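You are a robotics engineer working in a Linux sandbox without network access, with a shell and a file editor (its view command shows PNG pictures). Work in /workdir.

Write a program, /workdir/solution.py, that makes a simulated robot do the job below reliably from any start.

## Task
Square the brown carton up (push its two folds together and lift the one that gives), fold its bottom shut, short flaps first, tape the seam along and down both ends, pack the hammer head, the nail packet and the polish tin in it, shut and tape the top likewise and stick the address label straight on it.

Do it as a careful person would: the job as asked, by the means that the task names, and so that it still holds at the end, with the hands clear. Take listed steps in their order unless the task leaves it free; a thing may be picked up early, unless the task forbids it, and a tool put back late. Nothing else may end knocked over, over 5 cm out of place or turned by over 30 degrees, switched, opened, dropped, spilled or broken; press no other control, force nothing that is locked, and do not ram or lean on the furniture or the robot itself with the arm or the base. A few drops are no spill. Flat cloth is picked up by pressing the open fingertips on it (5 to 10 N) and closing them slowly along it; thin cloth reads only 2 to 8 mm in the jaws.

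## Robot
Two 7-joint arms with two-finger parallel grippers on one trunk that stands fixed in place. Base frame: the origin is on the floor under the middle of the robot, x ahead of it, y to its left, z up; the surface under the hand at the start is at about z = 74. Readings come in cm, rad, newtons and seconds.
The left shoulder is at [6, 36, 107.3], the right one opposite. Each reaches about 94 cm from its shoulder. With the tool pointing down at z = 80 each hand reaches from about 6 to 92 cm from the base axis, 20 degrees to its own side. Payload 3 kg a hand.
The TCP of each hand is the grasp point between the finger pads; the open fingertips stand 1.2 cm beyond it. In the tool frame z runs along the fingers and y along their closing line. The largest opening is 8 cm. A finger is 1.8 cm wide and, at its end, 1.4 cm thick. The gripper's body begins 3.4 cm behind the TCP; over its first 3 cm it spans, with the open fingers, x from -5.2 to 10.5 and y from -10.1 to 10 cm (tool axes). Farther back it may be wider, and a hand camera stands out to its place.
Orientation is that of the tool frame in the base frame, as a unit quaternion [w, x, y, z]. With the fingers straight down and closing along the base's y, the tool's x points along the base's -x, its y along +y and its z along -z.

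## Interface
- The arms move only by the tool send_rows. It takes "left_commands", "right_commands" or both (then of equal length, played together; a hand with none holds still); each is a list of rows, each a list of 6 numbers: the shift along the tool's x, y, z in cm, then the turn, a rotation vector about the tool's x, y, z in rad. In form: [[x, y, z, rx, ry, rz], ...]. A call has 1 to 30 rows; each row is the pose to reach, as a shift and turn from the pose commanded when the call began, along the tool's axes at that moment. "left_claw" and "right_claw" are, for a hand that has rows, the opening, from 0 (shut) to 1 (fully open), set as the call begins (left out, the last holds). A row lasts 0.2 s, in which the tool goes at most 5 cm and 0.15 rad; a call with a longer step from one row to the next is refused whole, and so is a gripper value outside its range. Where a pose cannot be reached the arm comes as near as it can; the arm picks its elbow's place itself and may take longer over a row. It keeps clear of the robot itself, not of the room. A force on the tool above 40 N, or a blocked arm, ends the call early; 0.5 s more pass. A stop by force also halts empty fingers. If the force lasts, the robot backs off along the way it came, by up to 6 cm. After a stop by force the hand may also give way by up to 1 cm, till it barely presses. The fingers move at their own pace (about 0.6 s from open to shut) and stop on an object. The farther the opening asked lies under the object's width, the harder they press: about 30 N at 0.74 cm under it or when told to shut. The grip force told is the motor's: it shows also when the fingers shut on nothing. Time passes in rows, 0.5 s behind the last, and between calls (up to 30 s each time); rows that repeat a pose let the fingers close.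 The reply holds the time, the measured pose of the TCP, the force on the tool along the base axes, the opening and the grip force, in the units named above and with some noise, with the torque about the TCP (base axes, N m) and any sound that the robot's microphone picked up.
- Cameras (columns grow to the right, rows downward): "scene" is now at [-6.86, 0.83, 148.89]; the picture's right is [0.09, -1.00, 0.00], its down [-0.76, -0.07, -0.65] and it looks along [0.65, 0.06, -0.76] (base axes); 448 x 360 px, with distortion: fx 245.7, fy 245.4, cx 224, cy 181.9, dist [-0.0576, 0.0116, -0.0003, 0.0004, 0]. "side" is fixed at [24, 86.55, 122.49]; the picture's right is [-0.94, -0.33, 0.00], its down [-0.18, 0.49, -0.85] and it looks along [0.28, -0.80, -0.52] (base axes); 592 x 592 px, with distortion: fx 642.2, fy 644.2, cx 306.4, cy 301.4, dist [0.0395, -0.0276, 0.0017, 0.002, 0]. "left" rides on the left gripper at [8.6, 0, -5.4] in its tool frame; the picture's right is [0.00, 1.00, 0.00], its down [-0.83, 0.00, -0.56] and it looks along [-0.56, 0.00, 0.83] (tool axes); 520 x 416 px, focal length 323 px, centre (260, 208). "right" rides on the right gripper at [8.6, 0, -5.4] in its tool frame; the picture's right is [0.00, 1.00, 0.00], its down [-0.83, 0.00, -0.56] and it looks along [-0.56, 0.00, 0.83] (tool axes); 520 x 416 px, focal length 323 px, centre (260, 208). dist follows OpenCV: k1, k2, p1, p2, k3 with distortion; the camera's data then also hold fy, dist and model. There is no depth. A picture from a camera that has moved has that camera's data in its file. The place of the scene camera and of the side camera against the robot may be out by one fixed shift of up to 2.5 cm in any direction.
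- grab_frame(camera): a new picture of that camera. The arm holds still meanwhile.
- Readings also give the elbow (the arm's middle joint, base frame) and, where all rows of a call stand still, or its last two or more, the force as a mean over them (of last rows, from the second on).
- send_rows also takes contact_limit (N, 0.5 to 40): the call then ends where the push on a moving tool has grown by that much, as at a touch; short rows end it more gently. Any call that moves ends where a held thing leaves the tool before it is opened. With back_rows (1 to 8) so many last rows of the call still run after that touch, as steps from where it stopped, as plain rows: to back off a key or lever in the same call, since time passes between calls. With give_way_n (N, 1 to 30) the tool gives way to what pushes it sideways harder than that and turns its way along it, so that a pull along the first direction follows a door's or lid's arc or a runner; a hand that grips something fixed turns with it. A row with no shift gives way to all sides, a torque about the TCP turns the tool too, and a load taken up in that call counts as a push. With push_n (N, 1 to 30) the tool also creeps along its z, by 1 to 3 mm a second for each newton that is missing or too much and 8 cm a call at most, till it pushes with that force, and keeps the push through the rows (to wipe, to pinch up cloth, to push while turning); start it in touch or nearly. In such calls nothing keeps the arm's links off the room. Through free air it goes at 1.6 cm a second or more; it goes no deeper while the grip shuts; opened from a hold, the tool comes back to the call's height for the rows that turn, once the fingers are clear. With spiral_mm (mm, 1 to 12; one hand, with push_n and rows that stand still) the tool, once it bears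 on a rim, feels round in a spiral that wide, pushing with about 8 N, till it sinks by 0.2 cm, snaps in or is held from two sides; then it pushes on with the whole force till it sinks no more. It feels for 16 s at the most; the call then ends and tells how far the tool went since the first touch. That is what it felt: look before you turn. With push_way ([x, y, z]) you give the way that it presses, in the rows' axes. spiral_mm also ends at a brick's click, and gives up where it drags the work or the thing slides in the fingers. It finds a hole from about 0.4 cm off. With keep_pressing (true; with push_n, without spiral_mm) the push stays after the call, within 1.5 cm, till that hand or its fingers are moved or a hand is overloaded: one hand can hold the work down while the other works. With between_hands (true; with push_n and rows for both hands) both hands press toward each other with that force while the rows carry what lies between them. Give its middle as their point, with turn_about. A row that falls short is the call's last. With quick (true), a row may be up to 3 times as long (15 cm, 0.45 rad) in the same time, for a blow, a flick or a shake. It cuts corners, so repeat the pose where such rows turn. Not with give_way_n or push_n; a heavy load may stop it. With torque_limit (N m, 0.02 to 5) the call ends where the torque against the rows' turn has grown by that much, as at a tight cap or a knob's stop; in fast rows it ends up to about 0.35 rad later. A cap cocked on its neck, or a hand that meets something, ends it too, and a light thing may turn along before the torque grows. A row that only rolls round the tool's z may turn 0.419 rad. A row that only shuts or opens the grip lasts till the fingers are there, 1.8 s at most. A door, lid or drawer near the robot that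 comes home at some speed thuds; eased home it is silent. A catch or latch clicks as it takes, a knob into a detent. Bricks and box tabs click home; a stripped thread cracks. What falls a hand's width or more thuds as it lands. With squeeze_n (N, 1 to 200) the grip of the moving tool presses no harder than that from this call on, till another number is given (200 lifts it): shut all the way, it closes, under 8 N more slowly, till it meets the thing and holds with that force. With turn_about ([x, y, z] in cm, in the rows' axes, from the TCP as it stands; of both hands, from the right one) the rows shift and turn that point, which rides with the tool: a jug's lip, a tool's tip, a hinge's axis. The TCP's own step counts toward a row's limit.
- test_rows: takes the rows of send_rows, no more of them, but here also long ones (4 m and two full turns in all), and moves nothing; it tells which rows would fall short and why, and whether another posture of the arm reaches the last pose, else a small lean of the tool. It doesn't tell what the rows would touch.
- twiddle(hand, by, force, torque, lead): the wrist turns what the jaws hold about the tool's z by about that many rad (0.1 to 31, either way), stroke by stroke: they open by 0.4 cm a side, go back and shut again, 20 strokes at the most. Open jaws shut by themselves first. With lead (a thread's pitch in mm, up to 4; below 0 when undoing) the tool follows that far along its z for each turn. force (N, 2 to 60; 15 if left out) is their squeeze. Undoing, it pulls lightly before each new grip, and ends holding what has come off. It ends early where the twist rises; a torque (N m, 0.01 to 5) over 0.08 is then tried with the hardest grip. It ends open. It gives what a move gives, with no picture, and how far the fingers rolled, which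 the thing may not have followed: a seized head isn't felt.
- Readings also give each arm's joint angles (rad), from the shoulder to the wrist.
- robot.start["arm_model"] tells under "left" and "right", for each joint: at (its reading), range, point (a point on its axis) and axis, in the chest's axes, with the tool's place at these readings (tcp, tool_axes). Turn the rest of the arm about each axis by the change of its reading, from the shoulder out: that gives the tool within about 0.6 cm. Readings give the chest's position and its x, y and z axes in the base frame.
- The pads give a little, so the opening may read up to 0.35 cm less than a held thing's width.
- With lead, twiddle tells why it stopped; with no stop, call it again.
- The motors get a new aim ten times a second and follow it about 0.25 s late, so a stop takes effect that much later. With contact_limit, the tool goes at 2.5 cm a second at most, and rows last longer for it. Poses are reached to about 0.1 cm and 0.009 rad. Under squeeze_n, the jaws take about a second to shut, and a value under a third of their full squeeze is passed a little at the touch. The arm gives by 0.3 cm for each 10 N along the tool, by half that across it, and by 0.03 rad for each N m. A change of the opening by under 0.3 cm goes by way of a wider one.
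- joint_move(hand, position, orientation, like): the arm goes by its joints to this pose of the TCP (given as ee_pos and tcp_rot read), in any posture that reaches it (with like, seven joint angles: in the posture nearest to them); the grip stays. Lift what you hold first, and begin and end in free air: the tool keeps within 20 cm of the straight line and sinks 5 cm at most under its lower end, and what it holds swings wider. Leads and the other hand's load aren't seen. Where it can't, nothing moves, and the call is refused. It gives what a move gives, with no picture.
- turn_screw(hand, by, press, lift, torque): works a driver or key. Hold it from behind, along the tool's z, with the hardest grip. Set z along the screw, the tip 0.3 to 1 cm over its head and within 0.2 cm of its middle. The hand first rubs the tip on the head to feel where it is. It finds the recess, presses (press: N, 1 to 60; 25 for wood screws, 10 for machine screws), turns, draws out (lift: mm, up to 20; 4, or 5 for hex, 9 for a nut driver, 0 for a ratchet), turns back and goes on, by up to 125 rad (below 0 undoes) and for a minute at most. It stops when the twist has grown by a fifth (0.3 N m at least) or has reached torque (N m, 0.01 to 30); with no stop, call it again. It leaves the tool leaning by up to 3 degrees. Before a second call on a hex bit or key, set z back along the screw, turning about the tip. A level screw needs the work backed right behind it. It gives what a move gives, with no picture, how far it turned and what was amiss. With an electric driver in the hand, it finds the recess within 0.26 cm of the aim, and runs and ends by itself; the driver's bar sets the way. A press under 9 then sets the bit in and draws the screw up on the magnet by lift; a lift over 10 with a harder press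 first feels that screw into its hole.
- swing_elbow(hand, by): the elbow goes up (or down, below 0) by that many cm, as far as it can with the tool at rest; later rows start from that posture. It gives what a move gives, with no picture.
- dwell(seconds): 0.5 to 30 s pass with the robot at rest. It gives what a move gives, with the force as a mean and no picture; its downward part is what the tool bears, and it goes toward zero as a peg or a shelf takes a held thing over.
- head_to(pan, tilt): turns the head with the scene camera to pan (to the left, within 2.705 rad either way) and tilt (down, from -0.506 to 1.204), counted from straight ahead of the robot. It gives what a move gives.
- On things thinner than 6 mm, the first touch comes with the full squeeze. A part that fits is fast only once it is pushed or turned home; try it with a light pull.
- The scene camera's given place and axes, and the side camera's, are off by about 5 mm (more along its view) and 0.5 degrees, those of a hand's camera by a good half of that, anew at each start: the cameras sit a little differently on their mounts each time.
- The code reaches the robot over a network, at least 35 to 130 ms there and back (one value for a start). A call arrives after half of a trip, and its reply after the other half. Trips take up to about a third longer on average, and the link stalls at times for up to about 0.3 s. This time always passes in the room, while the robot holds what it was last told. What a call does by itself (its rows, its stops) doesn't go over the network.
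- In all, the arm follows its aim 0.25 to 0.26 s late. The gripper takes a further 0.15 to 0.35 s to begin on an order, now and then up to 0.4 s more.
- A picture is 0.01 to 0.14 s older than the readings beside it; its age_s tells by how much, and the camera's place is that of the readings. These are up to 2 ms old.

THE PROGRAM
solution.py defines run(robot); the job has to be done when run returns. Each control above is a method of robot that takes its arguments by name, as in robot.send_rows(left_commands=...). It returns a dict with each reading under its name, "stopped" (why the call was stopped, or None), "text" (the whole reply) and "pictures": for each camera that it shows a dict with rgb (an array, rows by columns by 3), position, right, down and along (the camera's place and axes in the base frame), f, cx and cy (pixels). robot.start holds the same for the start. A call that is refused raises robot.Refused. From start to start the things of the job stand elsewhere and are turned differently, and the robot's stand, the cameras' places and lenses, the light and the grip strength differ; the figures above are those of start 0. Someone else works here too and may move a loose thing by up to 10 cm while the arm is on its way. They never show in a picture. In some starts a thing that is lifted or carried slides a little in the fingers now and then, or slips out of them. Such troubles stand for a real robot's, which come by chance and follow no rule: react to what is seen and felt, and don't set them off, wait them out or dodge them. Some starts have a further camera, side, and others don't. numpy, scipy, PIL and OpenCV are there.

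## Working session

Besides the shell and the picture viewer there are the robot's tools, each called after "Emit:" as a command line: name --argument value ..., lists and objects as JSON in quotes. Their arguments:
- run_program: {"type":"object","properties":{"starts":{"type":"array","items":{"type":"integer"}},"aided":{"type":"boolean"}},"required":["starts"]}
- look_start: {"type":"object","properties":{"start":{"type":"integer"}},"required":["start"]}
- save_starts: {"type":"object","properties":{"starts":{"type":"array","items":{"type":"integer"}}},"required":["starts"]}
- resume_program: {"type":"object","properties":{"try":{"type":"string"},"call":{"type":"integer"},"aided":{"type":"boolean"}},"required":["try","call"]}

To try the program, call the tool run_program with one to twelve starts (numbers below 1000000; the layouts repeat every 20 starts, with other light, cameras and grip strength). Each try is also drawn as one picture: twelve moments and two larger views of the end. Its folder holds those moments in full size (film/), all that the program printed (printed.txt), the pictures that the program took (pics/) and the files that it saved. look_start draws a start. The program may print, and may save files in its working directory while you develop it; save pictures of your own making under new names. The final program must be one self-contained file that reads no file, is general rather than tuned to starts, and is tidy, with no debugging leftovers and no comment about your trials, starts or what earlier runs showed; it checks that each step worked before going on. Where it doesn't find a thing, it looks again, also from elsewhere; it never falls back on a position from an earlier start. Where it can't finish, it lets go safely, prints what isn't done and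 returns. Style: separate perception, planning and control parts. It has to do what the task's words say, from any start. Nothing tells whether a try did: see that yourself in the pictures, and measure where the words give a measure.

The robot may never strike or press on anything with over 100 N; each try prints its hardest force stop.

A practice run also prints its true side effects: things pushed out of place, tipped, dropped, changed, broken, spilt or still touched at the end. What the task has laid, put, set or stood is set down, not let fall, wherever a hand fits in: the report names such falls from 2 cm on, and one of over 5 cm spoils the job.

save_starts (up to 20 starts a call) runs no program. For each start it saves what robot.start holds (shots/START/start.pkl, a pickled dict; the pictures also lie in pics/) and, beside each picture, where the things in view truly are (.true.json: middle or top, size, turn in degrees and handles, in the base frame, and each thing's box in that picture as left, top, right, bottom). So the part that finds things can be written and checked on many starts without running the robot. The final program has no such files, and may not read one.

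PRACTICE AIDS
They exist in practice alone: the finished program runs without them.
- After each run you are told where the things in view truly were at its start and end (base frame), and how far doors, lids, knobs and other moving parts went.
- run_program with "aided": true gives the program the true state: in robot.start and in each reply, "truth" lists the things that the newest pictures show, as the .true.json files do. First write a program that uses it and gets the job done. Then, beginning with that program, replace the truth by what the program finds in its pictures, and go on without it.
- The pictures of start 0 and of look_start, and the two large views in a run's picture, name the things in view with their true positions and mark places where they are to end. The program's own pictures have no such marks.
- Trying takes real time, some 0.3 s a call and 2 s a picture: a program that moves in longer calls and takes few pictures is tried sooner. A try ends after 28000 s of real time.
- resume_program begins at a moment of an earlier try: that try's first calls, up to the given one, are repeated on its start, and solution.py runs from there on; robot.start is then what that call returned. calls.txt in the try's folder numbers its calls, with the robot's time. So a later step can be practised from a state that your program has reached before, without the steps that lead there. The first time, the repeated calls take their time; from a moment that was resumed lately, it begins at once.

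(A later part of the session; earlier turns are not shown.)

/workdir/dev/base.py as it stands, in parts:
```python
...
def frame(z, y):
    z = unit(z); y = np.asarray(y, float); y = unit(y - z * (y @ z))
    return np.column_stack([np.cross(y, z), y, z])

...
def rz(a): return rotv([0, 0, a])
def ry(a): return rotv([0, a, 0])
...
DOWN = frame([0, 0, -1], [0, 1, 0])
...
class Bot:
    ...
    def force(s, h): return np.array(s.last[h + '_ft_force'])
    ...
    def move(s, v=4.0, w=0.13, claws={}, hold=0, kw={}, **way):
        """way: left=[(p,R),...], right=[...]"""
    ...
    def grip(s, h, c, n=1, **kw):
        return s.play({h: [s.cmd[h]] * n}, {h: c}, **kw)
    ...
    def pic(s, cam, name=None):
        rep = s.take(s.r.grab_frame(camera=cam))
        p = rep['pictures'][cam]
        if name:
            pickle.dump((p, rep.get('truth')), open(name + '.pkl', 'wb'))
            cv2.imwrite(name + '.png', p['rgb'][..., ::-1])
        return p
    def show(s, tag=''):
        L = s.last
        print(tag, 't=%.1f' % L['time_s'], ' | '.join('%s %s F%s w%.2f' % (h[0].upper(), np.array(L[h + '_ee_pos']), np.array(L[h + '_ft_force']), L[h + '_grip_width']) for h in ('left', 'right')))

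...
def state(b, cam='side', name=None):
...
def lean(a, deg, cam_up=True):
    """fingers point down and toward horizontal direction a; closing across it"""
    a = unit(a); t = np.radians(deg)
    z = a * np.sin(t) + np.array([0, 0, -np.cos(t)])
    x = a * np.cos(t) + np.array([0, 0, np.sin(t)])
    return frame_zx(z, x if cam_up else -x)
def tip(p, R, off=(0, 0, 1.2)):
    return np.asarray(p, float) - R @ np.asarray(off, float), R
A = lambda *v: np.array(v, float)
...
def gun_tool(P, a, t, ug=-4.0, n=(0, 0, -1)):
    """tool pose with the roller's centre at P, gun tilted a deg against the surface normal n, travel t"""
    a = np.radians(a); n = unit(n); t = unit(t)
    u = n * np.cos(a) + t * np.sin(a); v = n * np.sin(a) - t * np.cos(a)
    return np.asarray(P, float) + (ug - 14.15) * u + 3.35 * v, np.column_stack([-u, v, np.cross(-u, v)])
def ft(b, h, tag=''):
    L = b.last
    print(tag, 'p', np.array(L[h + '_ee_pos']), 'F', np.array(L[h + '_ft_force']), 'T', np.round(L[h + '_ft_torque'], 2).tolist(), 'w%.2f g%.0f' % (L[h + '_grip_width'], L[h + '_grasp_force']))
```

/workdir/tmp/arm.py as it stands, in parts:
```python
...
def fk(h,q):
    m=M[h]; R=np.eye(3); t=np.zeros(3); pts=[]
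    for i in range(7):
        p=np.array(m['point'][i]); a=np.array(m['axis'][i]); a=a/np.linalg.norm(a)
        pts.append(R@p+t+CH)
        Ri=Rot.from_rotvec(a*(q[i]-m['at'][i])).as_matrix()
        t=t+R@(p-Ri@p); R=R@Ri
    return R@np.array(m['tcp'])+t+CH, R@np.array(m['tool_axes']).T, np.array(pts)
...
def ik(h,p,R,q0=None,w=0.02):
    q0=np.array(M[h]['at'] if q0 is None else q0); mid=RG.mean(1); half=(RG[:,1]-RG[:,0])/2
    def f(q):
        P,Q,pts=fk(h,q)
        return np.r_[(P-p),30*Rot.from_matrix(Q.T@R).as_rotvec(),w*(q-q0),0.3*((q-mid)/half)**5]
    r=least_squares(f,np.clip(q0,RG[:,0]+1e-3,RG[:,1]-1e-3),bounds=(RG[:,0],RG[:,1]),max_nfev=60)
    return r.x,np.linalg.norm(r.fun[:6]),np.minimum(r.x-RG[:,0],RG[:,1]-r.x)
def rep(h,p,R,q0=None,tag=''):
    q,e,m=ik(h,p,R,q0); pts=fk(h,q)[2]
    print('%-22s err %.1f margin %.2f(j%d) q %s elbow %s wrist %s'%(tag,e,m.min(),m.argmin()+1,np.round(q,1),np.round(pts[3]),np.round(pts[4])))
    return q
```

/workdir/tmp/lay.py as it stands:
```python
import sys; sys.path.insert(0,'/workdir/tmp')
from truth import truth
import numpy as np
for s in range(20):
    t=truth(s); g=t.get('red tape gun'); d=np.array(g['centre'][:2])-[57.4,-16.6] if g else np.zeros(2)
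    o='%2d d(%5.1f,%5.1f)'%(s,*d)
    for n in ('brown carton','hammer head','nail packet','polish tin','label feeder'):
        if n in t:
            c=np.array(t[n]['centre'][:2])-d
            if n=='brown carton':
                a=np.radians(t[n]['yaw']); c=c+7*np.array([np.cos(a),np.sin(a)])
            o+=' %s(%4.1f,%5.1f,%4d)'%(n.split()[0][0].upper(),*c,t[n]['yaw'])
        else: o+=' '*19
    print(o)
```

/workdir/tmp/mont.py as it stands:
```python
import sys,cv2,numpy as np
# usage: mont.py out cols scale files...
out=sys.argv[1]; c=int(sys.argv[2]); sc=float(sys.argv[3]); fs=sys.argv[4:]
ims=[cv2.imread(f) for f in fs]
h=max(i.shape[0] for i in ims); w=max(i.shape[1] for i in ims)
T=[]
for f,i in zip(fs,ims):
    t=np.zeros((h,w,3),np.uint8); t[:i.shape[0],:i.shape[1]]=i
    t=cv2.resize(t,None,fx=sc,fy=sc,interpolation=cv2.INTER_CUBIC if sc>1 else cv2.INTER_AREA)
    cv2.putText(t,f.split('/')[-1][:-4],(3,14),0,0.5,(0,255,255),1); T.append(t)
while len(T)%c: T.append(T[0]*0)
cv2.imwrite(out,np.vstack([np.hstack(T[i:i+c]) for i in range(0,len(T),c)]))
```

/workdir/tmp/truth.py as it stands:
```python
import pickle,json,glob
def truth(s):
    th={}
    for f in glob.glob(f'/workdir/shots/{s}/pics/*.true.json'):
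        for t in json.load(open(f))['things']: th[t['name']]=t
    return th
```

```bash
cd /workdir
cat > tmp/k1.py <<'EOF'
import sys; sys.path.insert(0,'/workdir/tmp')
from arm import *
exec(open('/workdir/dev/base.py').read())
for W in ([48,8],[60,4]):
  for h,sg in (('left',1),('right',-1)):
    for cu in (False,):
        q=None
        for psi,z in ((-55,82.5),(-10,88),(35,86)):
            R=ry(np.radians(psi))@lean([0,-sg,0],45,cu)
            q=rep(h,A(W[0],W[1]+sg*11.3,z+1),R,q,'%s %s %d'%(W,h[0],psi))
  q=None
  for x,z,a in ((11.5,84,50),(11.5,91,30),(0,91.5,0),(-11,91,-50),(-11.5,85,-70),(-11.5,85,-30),(11.5,78,50),(-11.5,78,-70)):
    q=rep('right',*gun_tool([W[0]+x,W[1],z],a,[-1,0,0]),q,'gun %d %d %d'%(x,z,a))
EOF
python3 tmp/k1.py
```

```text
[48, 8] l -55          err 1.3 margin 0.00(j6) q [-1.3  1.5  1.1  2.8 -0.  -0.6 -2.9] elbow [ 20.  65. 105.] wrist [31. 29. 94.]
[48, 8] l -10          err 0.0 margin 0.42(j4) q [-1.2  0.4  1.4  2.6  1.2  0.4 -2.6] elbow [ 18.  45. 136.] wrist [ 40.  29. 108.]
[48, 8] l 35           err 0.0 margin 0.72(j4) q [-0.8  0.5  0.9  2.3  0.6  1.  -1.6] elbow [ 25.  46. 132.] wrist [ 49.  34. 104.]
[48, 8] r -55          err 7.3 margin 0.00(j6) q [-0.9  1.5  1.1  2.5 -0.  -0.6 -2.7] elbow [ 32. -55. 105.] wrist [ 35. -18.  92.]
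[48, 8] r -10          err 0.0 margin 0.63(j6) q [-0.6  0.6  1.3  2.4  1.4  0.1 -2.6] elbow [ 27. -41. 132.] wrist [ 40. -13. 108.]
[48, 8] r 35           err 0.0 margin 0.83(j4) q [-0.4  0.6  0.9  2.2  0.7  0.8 -1.5] elbow [ 29. -39. 130.] wrist [ 49. -18. 104.]
gun 11 84 50           err 0.0 margin 0.34(j7) q [0.2 1.1 0.3 1.2 1.6 1.2 1.7] elbow [ 37. -28. 115.] wrist [ 69. -13.  99.]
gun 11 91 30           err 0.0 margin 0.65(j7) q [0.  0.8 0.5 1.5 1.5 1.1 1.4] elbow [ 33. -31. 125.] wrist [ 65. -13. 111.]
gun 0 91 0             err 0.0 margin 0.85(j4) q [-0.5  0.3  1.1  2.2  1.8  1.   0.6] elbow [ 21. -36. 136.] wrist [ 46. -13. 117.]
gun -11 91 -50         err 0.0 margin 0.23(j4) q [ 0.6 -0.3  0.3  2.8  2.5  1.1 -0.4] elbow [  3. -35. 140.] wrist [ 21. -13. 113.]
gun -11 85 -70         err 0.0 margin 0.28(j4) q [-0.6  0.9  1.4  2.8  2.4  0.8 -1.7] elbow [ 32. -43. 126.] wrist [ 25. -13. 102.]
gun -11 85 -30         err 0.0 margin 0.43(j4) q [-0.8  0.9  1.6  2.6  2.2  0.6 -0.7] elbow [ 28. -48. 128.] wrist [ 32. -13. 111.]
gun 11 78 50           err 0.0 margin 0.37(j7) q [0.1 1.3 0.5 1.1 1.4 1.1 1.7] elbow [ 38. -29. 110.] wrist [ 69. -13.  93.]
gun -11 78 -70         err 0.0 margin 0.37(j4) q [-0.4  1.1  1.1  2.7  2.2  0.9 -1.8] elbow [ 36. -41. 119.] wrist [ 26. -13.  94.]
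[60, 4] l -55          err 0.0 margin 0.03(j6) q [-1.   1.4  1.1  2.4 -0.2 -0.5 -2.5] elbow [ 30.  58. 109.] wrist [41. 25. 90.]
[60, 4] l -10          err 0.0 margin 0.73(j4) q [-0.9  0.8  1.2  2.3  0.4  0.3 -1.9] elbow [ 27.  50. 128.] wrist [ 49.  28. 104.]
[60, 4] l 35           err 0.0 margin 0.92(j2) q [-0.6  0.8  0.8  1.9  0.4  1.1 -1.4] elbow [ 32.  46. 125.] wrist [ 61.  31. 103.]
[60, 4] r -55          err 1.7 margin 0.00(j6) q [-0.8  1.5  1.2  2.3 -0.  -0.6 -2.6] elbow [ 34. -53. 107.] wrist [ 42. -18.  92.]
[60, 4] r -10          err 0.0 margin 0.80(j6) q [-0.6  0.7  1.   2.2  0.7  0.2 -2.1] elbow [ 29. -43. 129.] wrist [ 49. -19. 105.]
[60, 4] r 35           err 0.0 margin 0.94(j2) q [-0.3  0.8  0.7  1.8  0.5  1.  -1.4] elbow [ 33. -40. 125.] wrist [ 61. -23. 103.]
gun 11 84 50           err 4.1 margin 0.00(j7) q [0.2 1.5 0.5 0.5 1.2 1.2 2.1] elbow [ 37. -27. 103.] wrist [ 75. -17.  97.]
gun 11 91 30           err 0.0 margin 0.28(j7) q [0.2 1.2 0.1 0.6 1.5 1.3 1.8] elbow [ 37. -28. 110.] wrist [ 75. -17. 108.]
gun 0 91 0             err 0.0 margin 1.17(j4) q [-0.2  0.5  0.7  1.9  1.6  1.1  0.8] elbow [ 27. -35. 132.] wrist [ 57. -17. 116.]
gun -11 91 -50         err 0.0 margin 0.38(j4) q [ 0.6 -0.1  0.   2.7  2.1  1.2 -0.4] elbow [ 10. -33. 140.] wrist [ 33. -17. 113.]
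gun -11 85 -70         err 0.0 margin 0.34(j4) q [-0.3  0.3  1.   2.7  2.1  1.2 -1.1] elbow [ 20. -34. 137.] wrist [ 31. -17. 103.]
gun -11 85 -30         err 0.0 margin 0.54(j4) q [-0.8  0.3  1.4  2.5  1.9  1.  -0.1] elbow [ 20. -38. 137.] wrist [ 39. -17. 111.]
gun 11 78 50           err 5.0 margin 0.00(j7) q [0.  1.7 1.  0.5 0.6 1.  2.1] elbow [ 37. -27. 100.] wrist [ 74. -17.  92.]
gun -11 78 -70         err 0.0 margin 0.48(j4) q [-0.6  1.   1.1  2.6  1.9  0.8 -1.5] elbow [ 33. -46. 122.] wrist [ 35. -17.  96.]
```

```bash
cd /workdir; cat > tmp/k1.py <<'EOF'
import sys; sys.path.insert(0,'/workdir/tmp')
from arm import *
exec(open('/workdir/dev/base.py').read())
for W in ([48,8],[54,4],[60,4]):
 for beta in (25,35,45):
  for p0 in (-35,-45,-60):
   o=''
   for h,sg in (('left',1),('right',-1)):
        q=None; mm=[]; 
        for psi,z in ((p0+45,88),(p0+20,86),(p0,83),(p0+20,86),(p0+45,88),(p0+90,82)):
            R=ry(np.radians(psi))@lean([0,-sg,0],90-beta,False)
            q,e,m=ik(h,A(W[0],W[1]+sg*11.3,z+1),R,q); mm.append((m.min()-e,m.argmin()+1,fk(h,q)[2][3][2]))
        o+='  %s %.2f j%d elbow z %.0f'%(h[0],*min(mm)[:2],min(m[2] for m in mm))
   print(W,beta,p0,o)
EOF
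python3 tmp/k1.py
```

```text
[48, 8] 25 -35   l 0.40 j4 elbow z 121  r 0.40 j7 elbow z 128
[48, 8] 25 -45   l 0.31 j7 elbow z 119  r 0.09 j6 elbow z 106
[48, 8] 25 -60   l 0.12 j7 elbow z 116  r -2.62 j2 elbow z 99
[48, 8] 35 -35   l 0.36 j7 elbow z 126  r 0.41 j5 elbow z 127
[48, 8] 35 -45   l 0.31 j4 elbow z 122  r -1.87 j6 elbow z 107
[48, 8] 35 -60   l 0.12 j7 elbow z 120  r -3.25 j6 elbow z 99
[48, 8] 45 -35   l 0.35 j4 elbow z 127  r 0.36 j5 elbow z 127
[48, 8] 45 -45   l 0.28 j4 elbow z 124  r -5.22 j6 elbow z 117
[48, 8] 45 -60   l 0.06 j5 elbow z 123  r -7.77 j6 elbow z 99
[54, 4] 25 -35   l 0.35 j2 elbow z 111  r 0.24 j2 elbow z 106
[54, 4] 25 -45   l 0.22 j2 elbow z 106  r 0.23 j2 elbow z 105
[54, 4] 25 -60   l 0.16 j7 elbow z 118  r 0.08 j6 elbow z 103
[54, 4] 35 -35   l 0.35 j6 elbow z 113  r 0.49 j7 elbow z 124
[54, 4] 35 -45   l 0.28 j7 elbow z 125  r 0.07 j6 elbow z 110
[54, 4] 35 -60   l 0.16 j7 elbow z 120  r -1.31 j2 elbow z 99
[54, 4] 45 -35   l 0.33 j7 elbow z 124  r 0.51 j5 elbow z 124
[54, 4] 45 -45   l 0.36 j5 elbow z 125  r -1.94 j6 elbow z 114
[54, 4] 45 -60   l 0.06 j5 elbow z 122  r -1.86 j2 elbow z 99
[60, 4] 25 -35   l 0.41 j2 elbow z 113  r 0.30 j2 elbow z 110
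[60, 4] 25 -45   l 0.27 j2 elbow z 108  r 0.16 j2 elbow z 105
[60, 4] 25 -60   l 0.19 j7 elbow z 117  r -0.11 j6 elbow z 103
[60, 4] 35 -35   l 0.44 j2 elbow z 113  r 0.33 j6 elbow z 112
[60, 4] 35 -45   l 0.34 j2 elbow z 109  r 0.21 j6 elbow z 110
[60, 4] 35 -60   l 0.20 j7 elbow z 119  r 0.07 j6 elbow z 105
[60, 4] 45 -35   l 0.29 j6 elbow z 118  r 0.18 j6 elbow z 118
[60, 4] 45 -45   l 0.14 j6 elbow z 114  r 0.01 j6 elbow z 115
[60, 4] 45 -60   l 0.12 j5 elbow z 120  r -2.33 j6 elbow z 103
```

```bash
cd /workdir; cat > tmp/k1.py <<'EOF'
import sys; sys.path.insert(0,'/workdir/tmp')
from arm import *
exec(open('/workdir/dev/base.py').read())
for W in ([48,8],[54,4],[60,4]):
   for h,sg in (('left',1),('right',-1)):
        q=None
        for psi,z in ((10,88),(-35,81),(10,88),(60,85)):
            R=ry(np.radians(psi))@lean([0,-sg,0],58,True)
            q=rep(h,A(W[0],W[1]+sg*11.3,z+1),R,q,'%s %s %d'%(W,h[0],psi))
EOF
python3 tmp/k1.py
```

```text
[48, 8] l 10           err 0.0 margin 0.56(j4) q [-0.   0.2  0.1  2.5  1.3  1.1  0.7] elbow [ 20.  36. 137.] wrist [ 45.  33. 106.]
[48, 8] l -35          err 0.0 margin 0.47(j4) q [-0.2  0.4  0.3  2.6  1.9  1.  -0.5] elbow [ 25.  37. 134.] wrist [41. 33. 99.]
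[48, 8] l 10           err 0.0 margin 0.55(j4) q [-0.8  0.3  0.8  2.5  1.1  0.9  0.8] elbow [ 21.  41. 136.] wrist [ 45.  34. 106.]
[48, 8] l 60           err 0.0 margin 0.68(j7) q [ 0.6  0.6 -0.6  2.1  1.2  1.8  1.4] elbow [ 29.  27. 128.] wrist [ 54.  36. 100.]
[48, 8] r 10           err 0.0 margin 0.69(j4) q [0.2 0.3 0.2 2.4 1.5 0.9 0.8] elbow [ 22. -30. 135.] wrist [ 44. -18. 106.]
[48, 8] r -35          err 0.0 margin 0.62(j5) q [-0.1  0.5  0.5  2.4  2.2  0.7 -0.6] elbow [ 28. -33. 132.] wrist [ 42. -17.  99.]
[48, 8] r 10           err 0.0 margin 0.67(j4) q [-0.5  0.5  1.   2.4  1.3  0.6  0.9] elbow [ 25. -38. 133.] wrist [ 44. -18. 106.]
[48, 8] r 60           err 0.0 margin 0.49(j7) q [ 0.4  0.6 -0.1  2.1  1.3  1.5  1.6] elbow [ 29. -27. 129.] wrist [ 53. -21.  99.]
[54, 4] l 10           err 0.0 margin 0.76(j4) q [-0.   0.3  0.1  2.3  1.3  1.1  0.8] elbow [ 24.  35. 135.] wrist [ 50.  30. 106.]
[54, 4] l -35          err 0.0 margin 0.67(j4) q [-0.3  0.5  0.5  2.4  1.9  0.8 -0.4] elbow [ 28.  38. 132.] wrist [47. 29. 99.]
[54, 4] l 10           err 0.0 margin 0.74(j4) q [-0.6  0.5  0.8  2.3  1.   0.8  0.9] elbow [ 25.  43. 133.] wrist [ 50.  30. 105.]
[54, 4] l 60           err 0.0 margin 0.55(j7) q [ 0.5  0.7 -0.5  1.9  1.3  1.8  1.5] elbow [ 31.  27. 126.] wrist [59. 33. 99.]
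[54, 4] r 10           err 0.0 margin 0.82(j4) q [0.2 0.4 0.1 2.2 1.4 1.  0.9] elbow [ 24. -31. 134.] wrist [ 50. -22. 106.]
[54, 4] r -35          err 0.0 margin 0.75(j4) q [ 0.   0.5  0.3  2.3  2.1  0.8 -0.4] elbow [ 28. -32. 131.] wrist [ 47. -21.  99.]
[54, 4] r 10           err 0.0 margin 0.81(j4) q [-0.   0.4  0.3  2.2  1.3  0.9  0.9] elbow [ 25. -33. 134.] wrist [ 50. -22. 106.]
[54, 4] r 60           err 0.0 margin 0.49(j7) q [ 0.8  0.8 -0.6  1.9  1.5  1.8  1.6] elbow [ 29. -21. 124.] wrist [ 59. -25.  99.]
[60, 4] l 10           err 0.0 margin 0.97(j4) q [0.  0.5 0.1 2.1 1.2 1.1 0.9] elbow [ 27.  34. 132.] wrist [ 56.  30. 106.]
[60, 4] l -35          err 0.0 margin 0.85(j4) q [-0.2  0.6  0.4  2.2  1.8  0.8 -0.3] elbow [ 30.  38. 129.] wrist [52. 28. 98.]
[60, 4] l 10           err 0.0 margin 0.95(j4) q [-0.4  0.5  0.6  2.1  1.   0.9  1. ] elbow [ 28.  41. 131.] wrist [ 55.  30. 105.]
[60, 4] l 60           err 0.0 margin 0.47(j7) q [ 0.6  0.9 -0.7  1.7  1.4  2.   1.6] elbow [ 33.  24. 121.] wrist [65. 33. 99.]
[60, 4] r 10           err 0.0 margin 1.02(j4) q [0.2 0.5 0.  2.  1.3 1.  1. ] elbow [ 27. -31. 131.] wrist [ 56. -22. 105.]
[60, 4] r -35          err 0.0 margin 0.93(j4) q [-0.1  0.6  0.4  2.1  1.9  0.7 -0.3] elbow [ 31. -34. 128.] wrist [ 52. -20.  98.]
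[60, 4] r 10           err 0.0 margin 1.01(j4) q [-0.1  0.5  0.4  2.   1.2  0.9  1. ] elbow [ 29. -35. 131.] wrist [ 55. -22. 105.]
[60, 4] r 60           err 0.0 margin 0.39(j7) q [ 0.6  0.9 -0.6  1.6  1.5  1.9  1.7] elbow [ 32. -22. 121.] wrist [ 64. -25.  99.]
```

```bash
cd /workdir; cat >> dev/base.py <<'EOF'
def quarter(b, C, half, psi0, psi1, grab, C1, lift, op=0.55, pre=0.22):
    """turn the carton about y. C: its middle now, C1: its middle afterwards, half: half width along y, grab: grip point from the middle now"""
    def poses(mid, t, gap):
        Q = ry(np.radians((psi1 - psi0) * t)); o = {}
        for h, sg in (('left', 1), ('right', -1)):
            R = Q @ ry(np.radians(psi0)) @ lean([0, -sg, 0], 58, True)
            o[h] = tip(mid + Q @ grab + [0, sg * (half + gap), 0], R, (0.9, 0, 1.2))
        return o
    up = lambda P, dz: {h: (p + [0, 0, dz], R) for h, (p, R) in P.items()}
    seq = lambda *Ps: {h: [P[h] for P in Ps] for h in Ps[0]}
    b.move(claws=dict(left=op, right=op), **seq(up(poses(C, 0, 3.5), 8), poses(C, 0, 3), poses(C, 0, 1)))
    b.move(v=0.3, hold=3, **seq(poses(C, 0, -pre))); b.show('grip')
    hi = lambda t: C + (C1 - C) * t + [0, 0, lift(t)]
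    b.move(v=1.5, w=0.1, hold=2, **seq(*[poses(hi(t), t, -pre) for t in np.linspace(0, 1, 10)])); b.show('turned')
    b.move(v=0.4, hold=2, **seq(poses(C1, 1, -pre))); b.show('down')
    b.move(v=0.5, **seq(poses(C1, 1, 1), poses(C1, 1, 3)))
    b.move(**seq(up(poses(C1, 1, 5), 8)))
def flap_pose(H, e, th, r, gam, sgn):
    """open hand whose inner finger holds a flap (hinge H, e = outward) at th deg; sgn: tool y = sgn*e"""
    t, g = np.radians(th), np.radians(gam); up = A(0, 0, 1)
    z = -e * np.sin(g) - up * np.cos(g); R = frame(z, sgn * e)
    w = -e * np.sin(t) + up * np.cos(t); n = e * np.cos(t) + up * np.sin(t)
    off = min([R @ A(0, -sgn * y, 1.2) for y in (4.0, 5.4)], key=lambda o: o @ n)
    mid = R @ A(0, -sgn * 4.7, 1.2)
    return H + w * (r - mid @ w) + n * (0.35 - off @ n), R
EOF
cat > dev/e13.py <<'EOF'
def run(robot):
    b = Bot(robot)
    b.move(left=[(b.cmd['left'][0] + [0, 3, 12], None)], right=[(b.cmd['right'][0] + [0, -3, 12], None), ([48, -14, 100], DOWN)])
    quarter(b, A(48, 7.0, 81.3), 10.35, -35, 55, A(0, 0, 0), A(52, 7, 85.6), lambda t: 1 + 3 * np.sin(np.pi * t))
    b.move(left=[([52, 25, 102], DOWN)], right=[([52, -11, 102], DOWN)], claws=dict(left=1, right=1))
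    th = state(b, name='a0')
    C = A(*th['brown carton inside']['top']); print(C, th['brown carton'])
    C = (A(*th['brown carton front wall' if 'brown carton front wall' in th else 'brown carton']['centre']) + th['brown carton back wall']['centre']) / 2
    def go(*keys):
        b.move(v=1, hold=2, **{h: [flap_pose(A(C[0], C[1] + sg * 10, 89.8), A(0, sg, 0), t, r, 15, sg) for t, r in keys] for h, sg in (('left', 1), ('right', -1))})
    go((-25, 5.5)); go((0, 5), (30, 4.5), (60, 4), (90, 3.3)); b.show(90); state(b, name='a1')
    go((110, 3), (130, 3)); b.show(130); state(b, name='a2')
    go((145, 3)); b.show(145); state(b, name='a3')
    go((110, 3), (70, 3), (30, 5)); state(b, name='a4')
EOF
cat dev/base.py dev/e13.py > solution.py
```

```text
(no output)
```

Emit:
resume_program --try "016_start0" --call 37 --aided true

```text
start 0: the program ran to its end; ended at 98 s after 18 calls; force stops 1, the hardest at 40 N; side effects: none; picture: runs/021_start0/film.png
truly, at the start (base frame, cm): brown carton middle [51.0, 19.0, 74.2], turned -90.0 degrees; hammer head middle [41.1, 45.2, 75.5], turned -103.0 degrees; brown carton inside top [47.0, 19.0, 81.3], turned -90.0 degrees; nail packet middle [50.7, 35.5, 75.4], turned -49.0 degrees; polish tin middle [45.3, -30.5, 75.6], turned -61.0 degrees; address label middle [61.3, 43.0, 81.5], turned -90.0 degrees; brown carton back top flap middle [59.1, 5.0, 75.1], turned to 0.0 degrees (shut 90.0, open 0.0); brown carton back wall middle [51.0, 5.0, 75.1], turned to 178.0 degrees (shut 90.0, open 0.0); red tape gun middle [57.4, -16.6, 76.9], turned 10.0 degrees; brown carton back bottom flap middle [42.9, 5.0, 75.1], turned to 0.0 degrees (shut 90.0, open 0.0); brown carton front top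 flap middle [59.1, 19.0, 74.2], turned to 0.0 degrees (shut 90.0, open 0.0); brown carton left top flap middle [58.7, 22.0, 74.8], turned to 0.0 degrees (shut 90.0, open 0.0); brown carton left wall middle [51.0, 22.0, 74.8], turned to 2.0 degrees (shut 90.0, open 0.0); brown carton left bottom flap middle [43.3, 22.0, 74.8], turned to 0.0 degrees (shut 90.0, open 0.0); brown carton front bottom flap middle [42.9, 19.0, 74.2], turned to 0.0 degrees (shut 90.0, open 0.0); label feeder middle [65.1, 43.0, 77.7], turned -90.0 degrees
truly, at the end (base frame, cm): brown carton middle [44.9, 7.3, 85.6], turned -89.0 degrees; hammer head middle [41.1, 45.2, 75.5], turned -103.0 degrees; brown carton inside top [52.1, 7.4, 89.6], turned -89.0 degrees; nail packet middle [50.7, 35.7, 75.4], turned -48.0 degrees; polish tin middle [45.3, -30.5, 75.6], turned -61.0 degrees; address label middle [61.3, 43.0, 81.5], turned -90.0 degrees; brown carton right bottom flap middle [52.4, 0.3, 91.1], turned to 69.8 degrees (shut 90.0, open 0.0); brown carton left bottom flap middle [51.8, 14.0, 91.1], turned to 69.2 degrees (shut 90.0, open 0.0); brown carton right wall middle [52.3, -3.0, 85.6], turned to 87.7 degrees (shut 90.0, open 0.0); brown carton left wall middle [51.9, 17.3, 85.6], turned to 87.7 degrees (shut 90.0, open 0.0); brown carton back bottom flap middle [59.3, 7.0, 93.8], turned to 0.0 degrees (shut 90.0, open 0.0); brown carton front bottom flap middle [44.9, 7.3, 93.8], turned to 0.2 degrees (shut 90.0, open 0.0); brown carton right top flap middle [52.3, -3.0, 77.9], turned to 0.0 degrees (shut 90.0, open 0.0); brown carton left top flap middle [51.9, 17.3, 77.9], turned to 0.0 degrees (shut 90.0, open 0.0); brown carton back wall middle [59.3, 7.0, 85.6], turned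 to 92.3 degrees (shut 90.0, open 0.0); brown carton back top flap middle [59.3, 7.0, 77.5], turned to 0.2 degrees (shut 90.0, open 0.0)
truly, parts that move: brown carton back top flap turns from 90 (shut) to 0 (open) degrees: 0 at the start, 0 to 0.5 on the way, 0.2 at the end; brown carton back wall turns from 90 (shut) to 0 (open) degrees: 178 at the start, 45 to 178 on the way, 92.3 at the end; brown carton back bottom flap turns from 90 (shut) to 0 (open) degrees: 0 at the start, 0 to 0 on the way, 0 at the end; brown carton front top flap turns from 90 (shut) to 0 (open) degrees: 0 at the start, 0 to 1.5 on the way, 1.1 at the end; brown carton left top flap turns from 90 (shut) to 0 (open) degrees: 0 at the start, 0 to 0 on the way, 0 at the end; brown carton left wall turns from 90 (shut) to 0 (open) degrees: 2 at the start, 2 to 135 on the way, 87.7 at the end; brown carton left bottom flap turns from 90 (shut) to 0 (open) degrees: 0 at the start, 0 to 131.9 on the way, 69.2 at the end; brown carton front bottom flap turns from 90 (shut) to 0 (open) degrees: 0 at the start, 0 to 0.2 on the way, 0.2 at the end
grip t=71.4 L [48.1 18.9 81.3] F[-1.4  6.   0.9] w4.42 | R [48.2 -4.8 81.2] F[ 0.6 -4.9  2.4] w4.43
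turned t=76.3 L [51.9 18.9 86.7] F[ 0.   5.8 -0.4] w4.39 | R [52.  -4.8 86.6] F[-0.2 -3.7  3.1] w4.42
down t=78.0 L [51.9 19.  85.7] F[0.  7.1 1.2] w4.39 | R [52.  -4.7 85.8] F[-3.7 -5.1 12.4] w4.42
[a0] Bb=0 Bw=92 Fb=0 Lb=0 Lt=0 Rb=0 Rt=0 lw=88 rw=88 | carton [44.9, 7.3, 85.6] y-89.0 t90 | inside [52.1, 7.4, 89.6] y-89.0 tNone
[52.1  7.4 89.6] {'name': 'brown carton', 'centre': [44.9, 7.3, 85.6], 'size': [20.0, 9.1, 0.4], 'yaw': -89.0, 'tilt': 90, 'foot_top_z': [81.1, 90.2]}
90 t=91.6 L [52.1 18.6 90.6] F[ 1.1 -2.8  5.4] w7.99 | R [52.2 -4.2 90.6] F[0.  1.6 6.6] w8.01
[a1] Bb=0 Bw=92 Fb=0 Ft=1 Lb=80 Lt=0 Rb=80 Rt=0 lw=88 rw=88 | carton [45.0, 7.3, 85.6] y-89.0 t90 | inside [52.1, 7.4, 89.6] y-89.0 tNone
130 t=93.2 L [52.  19.  88.8] F[ 0.7 -2.5  5.2] w7.99 | R [52.1 -4.7 88.8] F[0.3 1.5 5. ] w8.01
[a2] Bb=0 Bw=92 Fb=0 Ft=1 Lb=117 Lt=0 Rb=119 Rt=0 lw=88 rw=88 | carton [44.9, 7.3, 85.6] y-89.0 t90 | inside [52.1, 7.4, 89.6] y-89.0 tNone
145 t=94.6 L [52.  19.4 88.2] F[ 0.3 -1.6  5.3] w7.99 | R [52.2 -5.  88.1] F[-0.1  1.5  5.8] w8.01
[a3] Bb=0 Bt=0 Bw=92 Fb=0 Lb=132 Lt=0 Rb=133 Rt=0 lw=88 rw=88 | carton [45.0, 7.3, 85.6] y-89.0 t90 | inside [52.1, 7.4, 89.6] y-89.0 tNone
[a4] Bb=0 Bt=0 Bw=92 Fb=0 Lb=69 Lt=0 Rb=70 Rt=0 lw=88 rw=88 | carton [44.9, 7.3, 85.6] y-89.0 t90 | inside [52.1, 7.4, 89.6] y-89.0 tNone
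```

```bash
cd /workdir; grep -n "note\|stop" runs/021_start0/printed.txt; tail -19 runs/021_start0/calls.txt | tr '\n' ';'; cd tmp; R=../runs/021_start0; python3 mont.py m.png 2 0.9 $R/a2.png $R/a4.png
```

```text
37 61.0 s grab_frame;38 65.1 s send_rows;39 69.2 s send_rows;40 71.4 s send_rows;41 76.3 s send_rows;42 78.0 s send_rows;43 80.0 s send_rows;44 81.3 s send_rows;45 85.5 s send_rows;46 85.6 s grab_frame;47 88.3 s send_rows;48 91.6 s send_rows;49 91.7 s grab_frame;50 93.2 s send_rows;51 93.3 s grab_frame;52 94.6 s send_rows;53 94.8 s grab_frame;54 97.4 s send_rows;55 97.6 s grab_frame;
```

View /workdir/tmp/m.png

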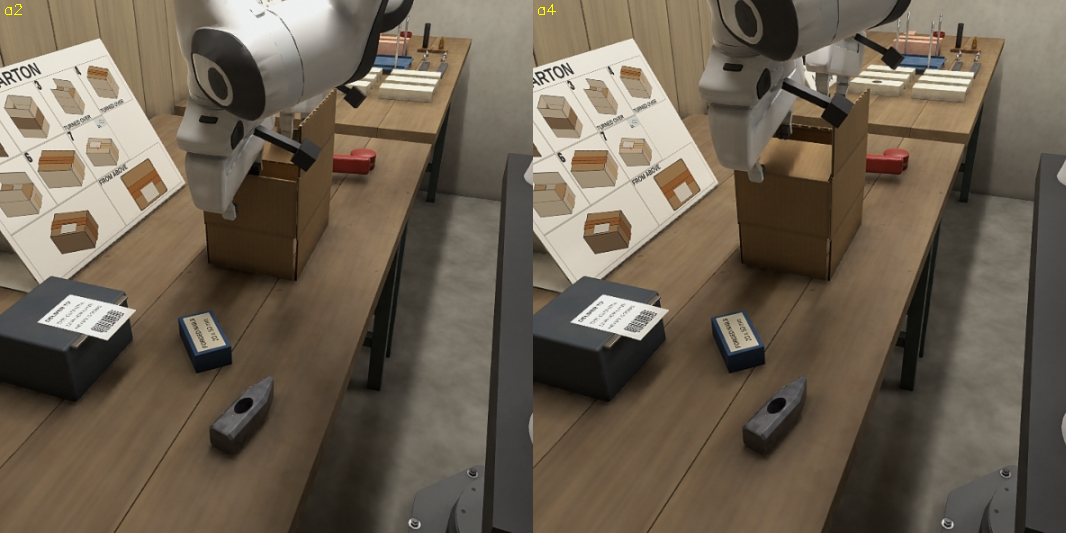

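```bash
cd /workdir
cat > dev/e14.py <<'EOF'
def mid(th):
    for p, q in (('brown carton', 'brown carton back wall'), ('brown carton left wall', 'brown carton right wall')):
        if p in th and q in th: return (A(*th[p]['centre']) + th[q]['centre']) / 2
    return A(*th['brown carton inside']['top'])
def long_pose(H, e, th, r, tilt=45):
    t = np.radians(th); up = A(0, 0, 1); R = lean(-e, tilt, False)
    w = -e * np.sin(t) + up * np.cos(t); n = e * np.cos(t) + up * np.sin(t)
    off = min([R @ A(x, 0, 1.2) for x in (0.9, -0.9)], key=lambda o: o @ n); m = R @ A(0, 0, 1.2)
    return H + w * (r - m @ w) + n * (0.35 - off @ n), R
def run(robot):
    b = Bot(robot); C = A(52.1, 7.15, 0)
    def go(*keys):
        b.move(v=1, hold=2, **{h: [flap_pose(A(C[0], C[1] + sg * 10, 89.8), A(0, sg, 0), t, r, 15, sg) for t, r in keys] for h, sg in (('left', 1), ('right', -1))})
    for t in (152, 160, 168):
        go((t, 3.2)); b.show(t); state(b)
        if np.linalg.norm(b.force('left')) > 12: break
    go((110, 3), (70, 3), (30, 5)); state(b)
    go((70, 3), (110, 3), (t - 5, 3.2)); robot.dwell(seconds=25)
    go((110, 3), (70, 3), (30, 5)); state(b)
    b.move(left=[([52, 22, 104], DOWN), ([59.3, 12, 104], rz(-np.pi / 2) @ DOWN), ([59.3, 7.1, 102], None)], right=[([52, -12, 104], DOWN), ([52, -22, 104], DOWN), ([52, -22, 104], DOWN)], claws=dict(left=0.5))
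    b.go('left', ([59.3, 7.1, 95.3], None), v=2); b.grip('left', 0, 3); b.show('pinch')
    b.go('left', *[(C + rz(a) @ A(7.2, 0, 95.3), rz(a - np.pi / 2) @ DOWN) for a in np.linspace(0, np.pi / 2, 10)[1:]], w=0.08, hold=2); b.show('spun')
    b.grip('left', 0.4, 3); b.go('left', (b.cmd['left'][0] + [0, 0, 6], None), (b.cmd['left'][0] + [0, 8, 6], None))
    th = state(b, name='a0'); C = mid(th); print(C)
    def go(*keys):
        b.move(v=1, hold=2, **{h: [long_pose(A(C[0] + 4, C[1] + sg * 7, 90.2), A(0, sg, 0), t, r) for t, r in keys] for h, sg in (('left', 1), ('right', -1))})
    b.move(claws=dict(left=0.4, right=0.4), **{h: [long_pose(A(C[0] + 4, C[1] + sg * 11, 94), A(0, sg, 0), 0, 5)] for h, sg in (('left', 1), ('right', -1))})
    go((-20, 5.5))
    for t in (15, 30, 60, 90):
        go((t - 15, 5), (t, 5 if t < 90 else 4)); b.show(t); state(b, name='l%d' % t)
EOF
cat dev/base.py dev/e14.py > solution.py
```

```text
(no output)
```

Emit:
resume_program --try "021_start0" --call 53 --aided true

```text
start 0: the program ran to its end; ended at 164 s after 29 calls; force stops 0; side effects: order carton back bottom is still touched; order carton front bottom is still touched; picture: runs/022_start0/film.png
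truly, at the start (base frame, cm): brown carton middle [51.0, 19.0, 74.2], turned -90.0 degrees; hammer head middle [41.1, 45.2, 75.5], turned -103.0 degrees; brown carton inside top [47.0, 19.0, 81.3], turned -90.0 degrees; nail packet middle [50.7, 35.5, 75.4], turned -49.0 degrees; polish tin middle [45.3, -30.5, 75.6], turned -61.0 degrees; address label middle [61.3, 43.0, 81.5], turned -90.0 degrees; brown carton back top flap middle [59.1, 5.0, 75.1], turned to 0.0 degrees (shut 90.0, open 0.0); brown carton back wall middle [51.0, 5.0, 75.1], turned to 178.0 degrees (shut 90.0, open 0.0); red tape gun middle [57.4, -16.6, 76.9], turned 10.0 degrees; brown carton back bottom flap middle [42.9, 5.0, 75.1], turned to 0.0 degrees (shut 90.0, open 0.0); brown carton front top flap middle [59.1, 19.0, 74.2], turned to 0.0 degrees (shut 90.0, open 0.0); brown carton left top flap middle [58.7, 22.0, 74.8], turned to 0.0 degrees (shut 90.0, open 0.0); brown carton left wall middle [51.0, 22.0, 74.8], turned to 2.0 degrees (shut 90.0, open 0.0); brown carton left bottom flap middle [43.3, 22.0, 74.8], turned to 0.0 degrees (shut 90.0, open 0.0); brown carton front bottom flap middle [42.9, 19.0, 74.2], turned to 0.0 degrees (shut 90.0, open 0.0); label feeder middle [65.1, 43.0, 77.7], turned -90.0 degrees
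truly, at the end (base frame, cm): brown carton middle [51.8, 0.7, 85.6], turned 0.0 degrees; hammer head middle [41.1, 45.2, 75.5], turned -103.0 degrees; brown carton inside top [51.8, 7.9, 89.6], turned 0.0 degrees; nail packet middle [50.7, 35.7, 75.4], turned -48.0 degrees; polish tin middle [45.3, -30.5, 75.6], turned -61.0 degrees; address label middle [61.3, 43.0, 81.5], turned -90.0 degrees; brown carton back bottom flap middle [52.4, 11.5, 90.6], turned to 83.7 degrees (shut 90.0, open 0.0); brown carton front bottom flap middle [51.8, 4.3, 90.4], turned to 86.2 degrees (shut 90.0, open 0.0); brown carton back wall middle [52.4, 15.1, 85.6], turned to 92.5 degrees (shut 90.0, open 0.0); brown carton left bottom flap middle [45.5, 7.7, 89.4], turned to 96.7 degrees (shut 90.0, open 0.0); brown carton back top flap middle [52.4, 15.0, 77.5], turned to 1.3 degrees (shut 90.0, open 0.0); brown carton left wall middle [41.9, 7.9, 85.6], turned to 87.5 degrees (shut 90.0, open 0.0); brown carton right top flap middle [62.3, 7.9, 77.9], turned to 0.0 degrees (shut 90.0, open 0.0); brown carton left top flap middle [41.9, 7.9, 77.9], turned to 0.0 degrees (shut 90.0, open 0.0); red tape gun middle [57.5, -20.2, 76.9], turned 9.0 degrees; leaflet middle [85.9, 12.0, 87.3], turned -90.0 degrees
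truly, parts that move: brown carton back top flap turns from 90 (shut) to 0 (open) degrees: 0 at the start, 0 to 1.5 on the way, 1.3 at the end; brown carton back wall turns from 90 (shut) to 0 (open) degrees: 178 at the start, 91.4 to 178 on the way, 92.5 at the end; brown carton back bottom flap turns from 90 (shut) to 0 (open) degrees: 0 at the start, -1 to 83.7 on the way, 83.7 at the end; brown carton front top flap turns from 90 (shut) to 0 (open) degrees: 0 at the start, 0 to 1.2 on the way, 1 at the end; brown carton left top flap turns from 90 (shut) to 0 (open) degrees: 0 at the start, 0 to 0 on the way, 0 at the end; brown carton left wall turns from 90 (shut) to 0 (open) degrees: 2 at the start, 2 to 88.6 on the way, 87.5 at the end; brown carton left bottom flap turns from 90 (shut) to 0 (open) degrees: 0 at the start, 0 to 160.8 on the way, 96.7 at the end; brown carton front bottom flap turns from 90 (shut) to 0 (open) degrees: 0 at the start, 0 to 86.2 on the way, 86.2 at the end
152 t=95.8 L [52.  19.5 87.3] F[-0.2 -1.8  4.6] w7.99 | R [52.  -5.3 87.3] F[-0.5  2.3  3.6] w8.03
[None] Bb=0 Bw=92 Fb=0 Ft=1 Lb=146 Lt=0 Rb=147 Rt=0 lw=88 rw=88 | carton [44.9, 7.4, 85.6] y-89.0 t90 | inside [52.0, 7.4, 89.6] y-89.0 tNone
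160 t=97.2 L [52.  19.9 87. ] F[ 1.  -2.   3.3] w7.99 | R [52.1 -5.6 87. ] F[-0.4  2.6  3.6] w8.03
[None] Bb=0 Bw=92 Fb=0 Ft=1 Lb=153 Lt=0 Rb=154 Rt=0 lw=88 rw=88 | carton [44.9, 7.4, 85.6] y-89.0 t90 | inside [52.1, 7.4, 89.6] y-89.0 tNone
168 t=98.6 L [52.  20.3 86.8] F[ 0.8 -2.9  3.1] w7.99 | R [52.  -6.  86.7] F[0.  3.  2.9] w8.03
[None] Bb=0 Bw=92 Fb=0 Ft=1 Lb=161 Lt=0 Rb=162 Rt=0 lw=88 rw=88 | carton [44.9, 7.4, 85.6] y-89.0 t90 | inside [52.0, 7.4, 89.6] y-89.0 tNone
[None] Bb=0 Bt=0 Bw=92 Fb=0 Lb=89 Lt=0 Rb=90 Rt=0 lw=88 rw=88 | carton [44.9, 7.1, 85.6] y-89.0 t90 | inside [52.0, 7.3, 89.6] y-89.0 tNone
[None] Bb=0 Bw=92 Fb=0 Ft=1 Lb=97 Lt=0 Rb=95 Rt=0 lw=88 rw=88 | carton [44.8, 7.1, 85.6] y-89.0 t90 | inside [52.0, 7.3, 89.6] y-89.0 tNone
   off by left 0.44 0.012 [59.1  7.  94.9] [59.3  7.1 95.3] [-0.2  0.3  0.1] []
pinch t=140.6 L [59.2  7.1 94.9] F[-0.2 -0.3 -0.1] w0.31 | R [ 51.8 -21.9 103.9] F[ 0.1 -0.4  0.2] w8.03
spun t=147.1 L [52.2 14.4 95.3] F[-0.3  0.  -0.7] w0.31 | R [ 51.8 -21.9 103.9] F[-0.4 -0.4 -0.4] w8.03
[a0] Bb=-1 Bt=0 Bw=93 Fb=0 Lb=97 Rb=95 Rt=0 lw=87 rw=87 | carton [51.7, 0.3, 85.6] y0.0 t90 | inside [51.6, 7.5, 89.6] y0.0 tNone
[52.   7.5 85.6]
15 t=157.9 L [56.1 15.1 96.1] F[-0.2  6.  -1. ] w3.21 | R [56.  -0.1 95.8] F[-0.6 -5.3 -1.1] w3.25
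[l15] Bb=14 Bt=0 Bw=93 Fb=13 Lb=97 Lt=0 Rb=95 Rt=0 lw=87 rw=87 | carton [51.7, 0.4, 85.7] y0.0 t90 | inside [51.7, 7.6, 89.7] y0.0 tNone
30 t=159.7 L [56.1 13.7 95.7] F[ 0.5  7.3 -0.5] w3.21 | R [56.1  1.3 95.4] F[-0.6 -7.2 -0.3] w3.25
[l30] Bb=32 Bt=0 Bw=92 Fb=26 Lb=97 Lt=0 Rb=95 Rt=0 lw=88 rw=88 | carton [51.8, 0.9, 85.7] y0.0 t88 | inside [51.8, 7.9, 89.8] y0.0 tNone
60 t=161.8 L [56.2 11.6 94.2] F[0.1 7.1 3.1] w3.21 | R [56.1  3.3 93.9] F[-0.3 -7.2  4.3] w3.26
[l60] Bb=58 Bt=2 Bw=92 Fb=54 Lb=97 Lt=0 Rb=95 Rt=0 lw=88 rw=88 | carton [51.8, 0.7, 85.6] y0.0 t90 | inside [51.8, 7.9, 89.6] y0.0 tNone
90 t=163.9 L [56.1 11.2 92.3] F[ 1.  -2.9  5.5] w3.18 | R [56.   3.7 92.1] F[1.9 3.3 8. ] w3.21
[l90] Bb=84 Bt=1 Bw=92 Fb=86 Lb=97 Lt=0 Rb=95 Rt=0 lw=88 rw=88 | carton [51.8, 0.7, 85.6] y0.0 t90 | inside [51.8, 7.9, 89.6] y0.0 tNone
```

```bash
cd /workdir; tail -1 runs/022_start0/calls.txt
python3 - <<'EOF'
s=open('dev/e14.py').read()
open('dev/base.py','a').write(s[:s.index('def run')])
EOF
cat > dev/e15.py <<'EOF'
def run(robot):
    b = Bot(robot); C = A(52.1, 7.9, 0); Z = 90.55; ey = A(0, 1, 0)
    b.move(v=1, hold=2, claws=dict(right=0.1), right=[long_pose(A(C[0] + 4, C[1] - 7, 90.2), -ey, 93, 4), long_pose(A(C[0] + 7.5, C[1] - 7, 90.2), -ey, 93, 4)])
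    b.go('left', *[long_pose(A(C[0] + 4, C[1] + 7, 90.2), ey, t, 5) for t in (60, 30, 0)], v=1.5); state(b, name='a0')
    RS = lean([1, 0, 0], 25, False); X = C[0] - 6.5
    b.go('left', ([C[0], C[1] + 12, 102], None), tip([X, C[1] + 4, 100], RS), claw=1)
    b.go('left', tip([X, C[1] + 4, 95], RS), tip([X, C[1] + 1.5, 94], RS), tip([X, C[1], 92], RS), tip([X, C[1], Z + 0.3], RS), v=1, hold=2); b.show('straddle'); state(b, name='a1')
    b.go('right', (b.cmd['right'][0] + [0, -4, 8], None), ([54, -19, 100], rz(0.17) @ DOWN), claw=0.6); b.show('held')
    th = state(b, 'right', name='a2'); g = th['red tape gun']; print(g)
    Rg = rz(np.radians(g['yaw'])); p = A(*g['centre']) + Rg @ [-4, -1.7, 0]; R = Rg @ DOWN
    b.go('right', (p + [0, 0, 8], R), (p, R), v=2, hold=1); b.grip('right', 0, 4); ft(b, 'right', 'shut')
    T = [-1, 0, 0]; xf = C[0] + 10.35 + 1.3
    b.go('right', (p + [0, 0, 24], R), gun_tool([xf + 4, -14, 88], 25, T), gun_tool([xf + 3, C[1], 85], 25, T), gun_tool([xf + 1, C[1], 84.5], 25, T), hold=2); ft(b, 'right', 'free')
    b.go('right', gun_tool([xf - 1, C[1], 84.5], 25, T), contact_limit=2, v=0.2); ft(b, 'right', 'touch')
    xf = b.cmd['right'][0][0] - gun_tool([0, 0, 0], 25, T)[0][0]; print('xf', xf - C[0])
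    b.go('right', gun_tool([xf - 0.25, C[1], 84.5], 25, T), hold=3); ft(b, 'right', 'press'); b.show()
    for z in (86, 88, 89.8):
        b.go('right', gun_tool([xf - 0.25, C[1], z], 25, T), v=0.5, hold=2); ft(b, 'right', z)
    state(b, name='a3')
    for a in (30, 60, 90):
        r = np.radians(a); b.go('right', gun_tool([xf - 0.25 - 1.9 * (1 - np.cos(r)), C[1], 89.8 + 1.9 * np.sin(r)], 25, T), v=0.4, hold=2); ft(b, 'right', 'c%d' % a)
    b.go('right', gun_tool([C[0] + 4, C[1], Z + 1.15], 25, T), v=0.5, hold=2); ft(b, 'right', 'top'); b.show()
    state(b, name='a4'); b.pic('scene', 'a5')
EOF
cat dev/base.py dev/e15.py > solution.py
```

```text
82 164.0 s grab_frame
```

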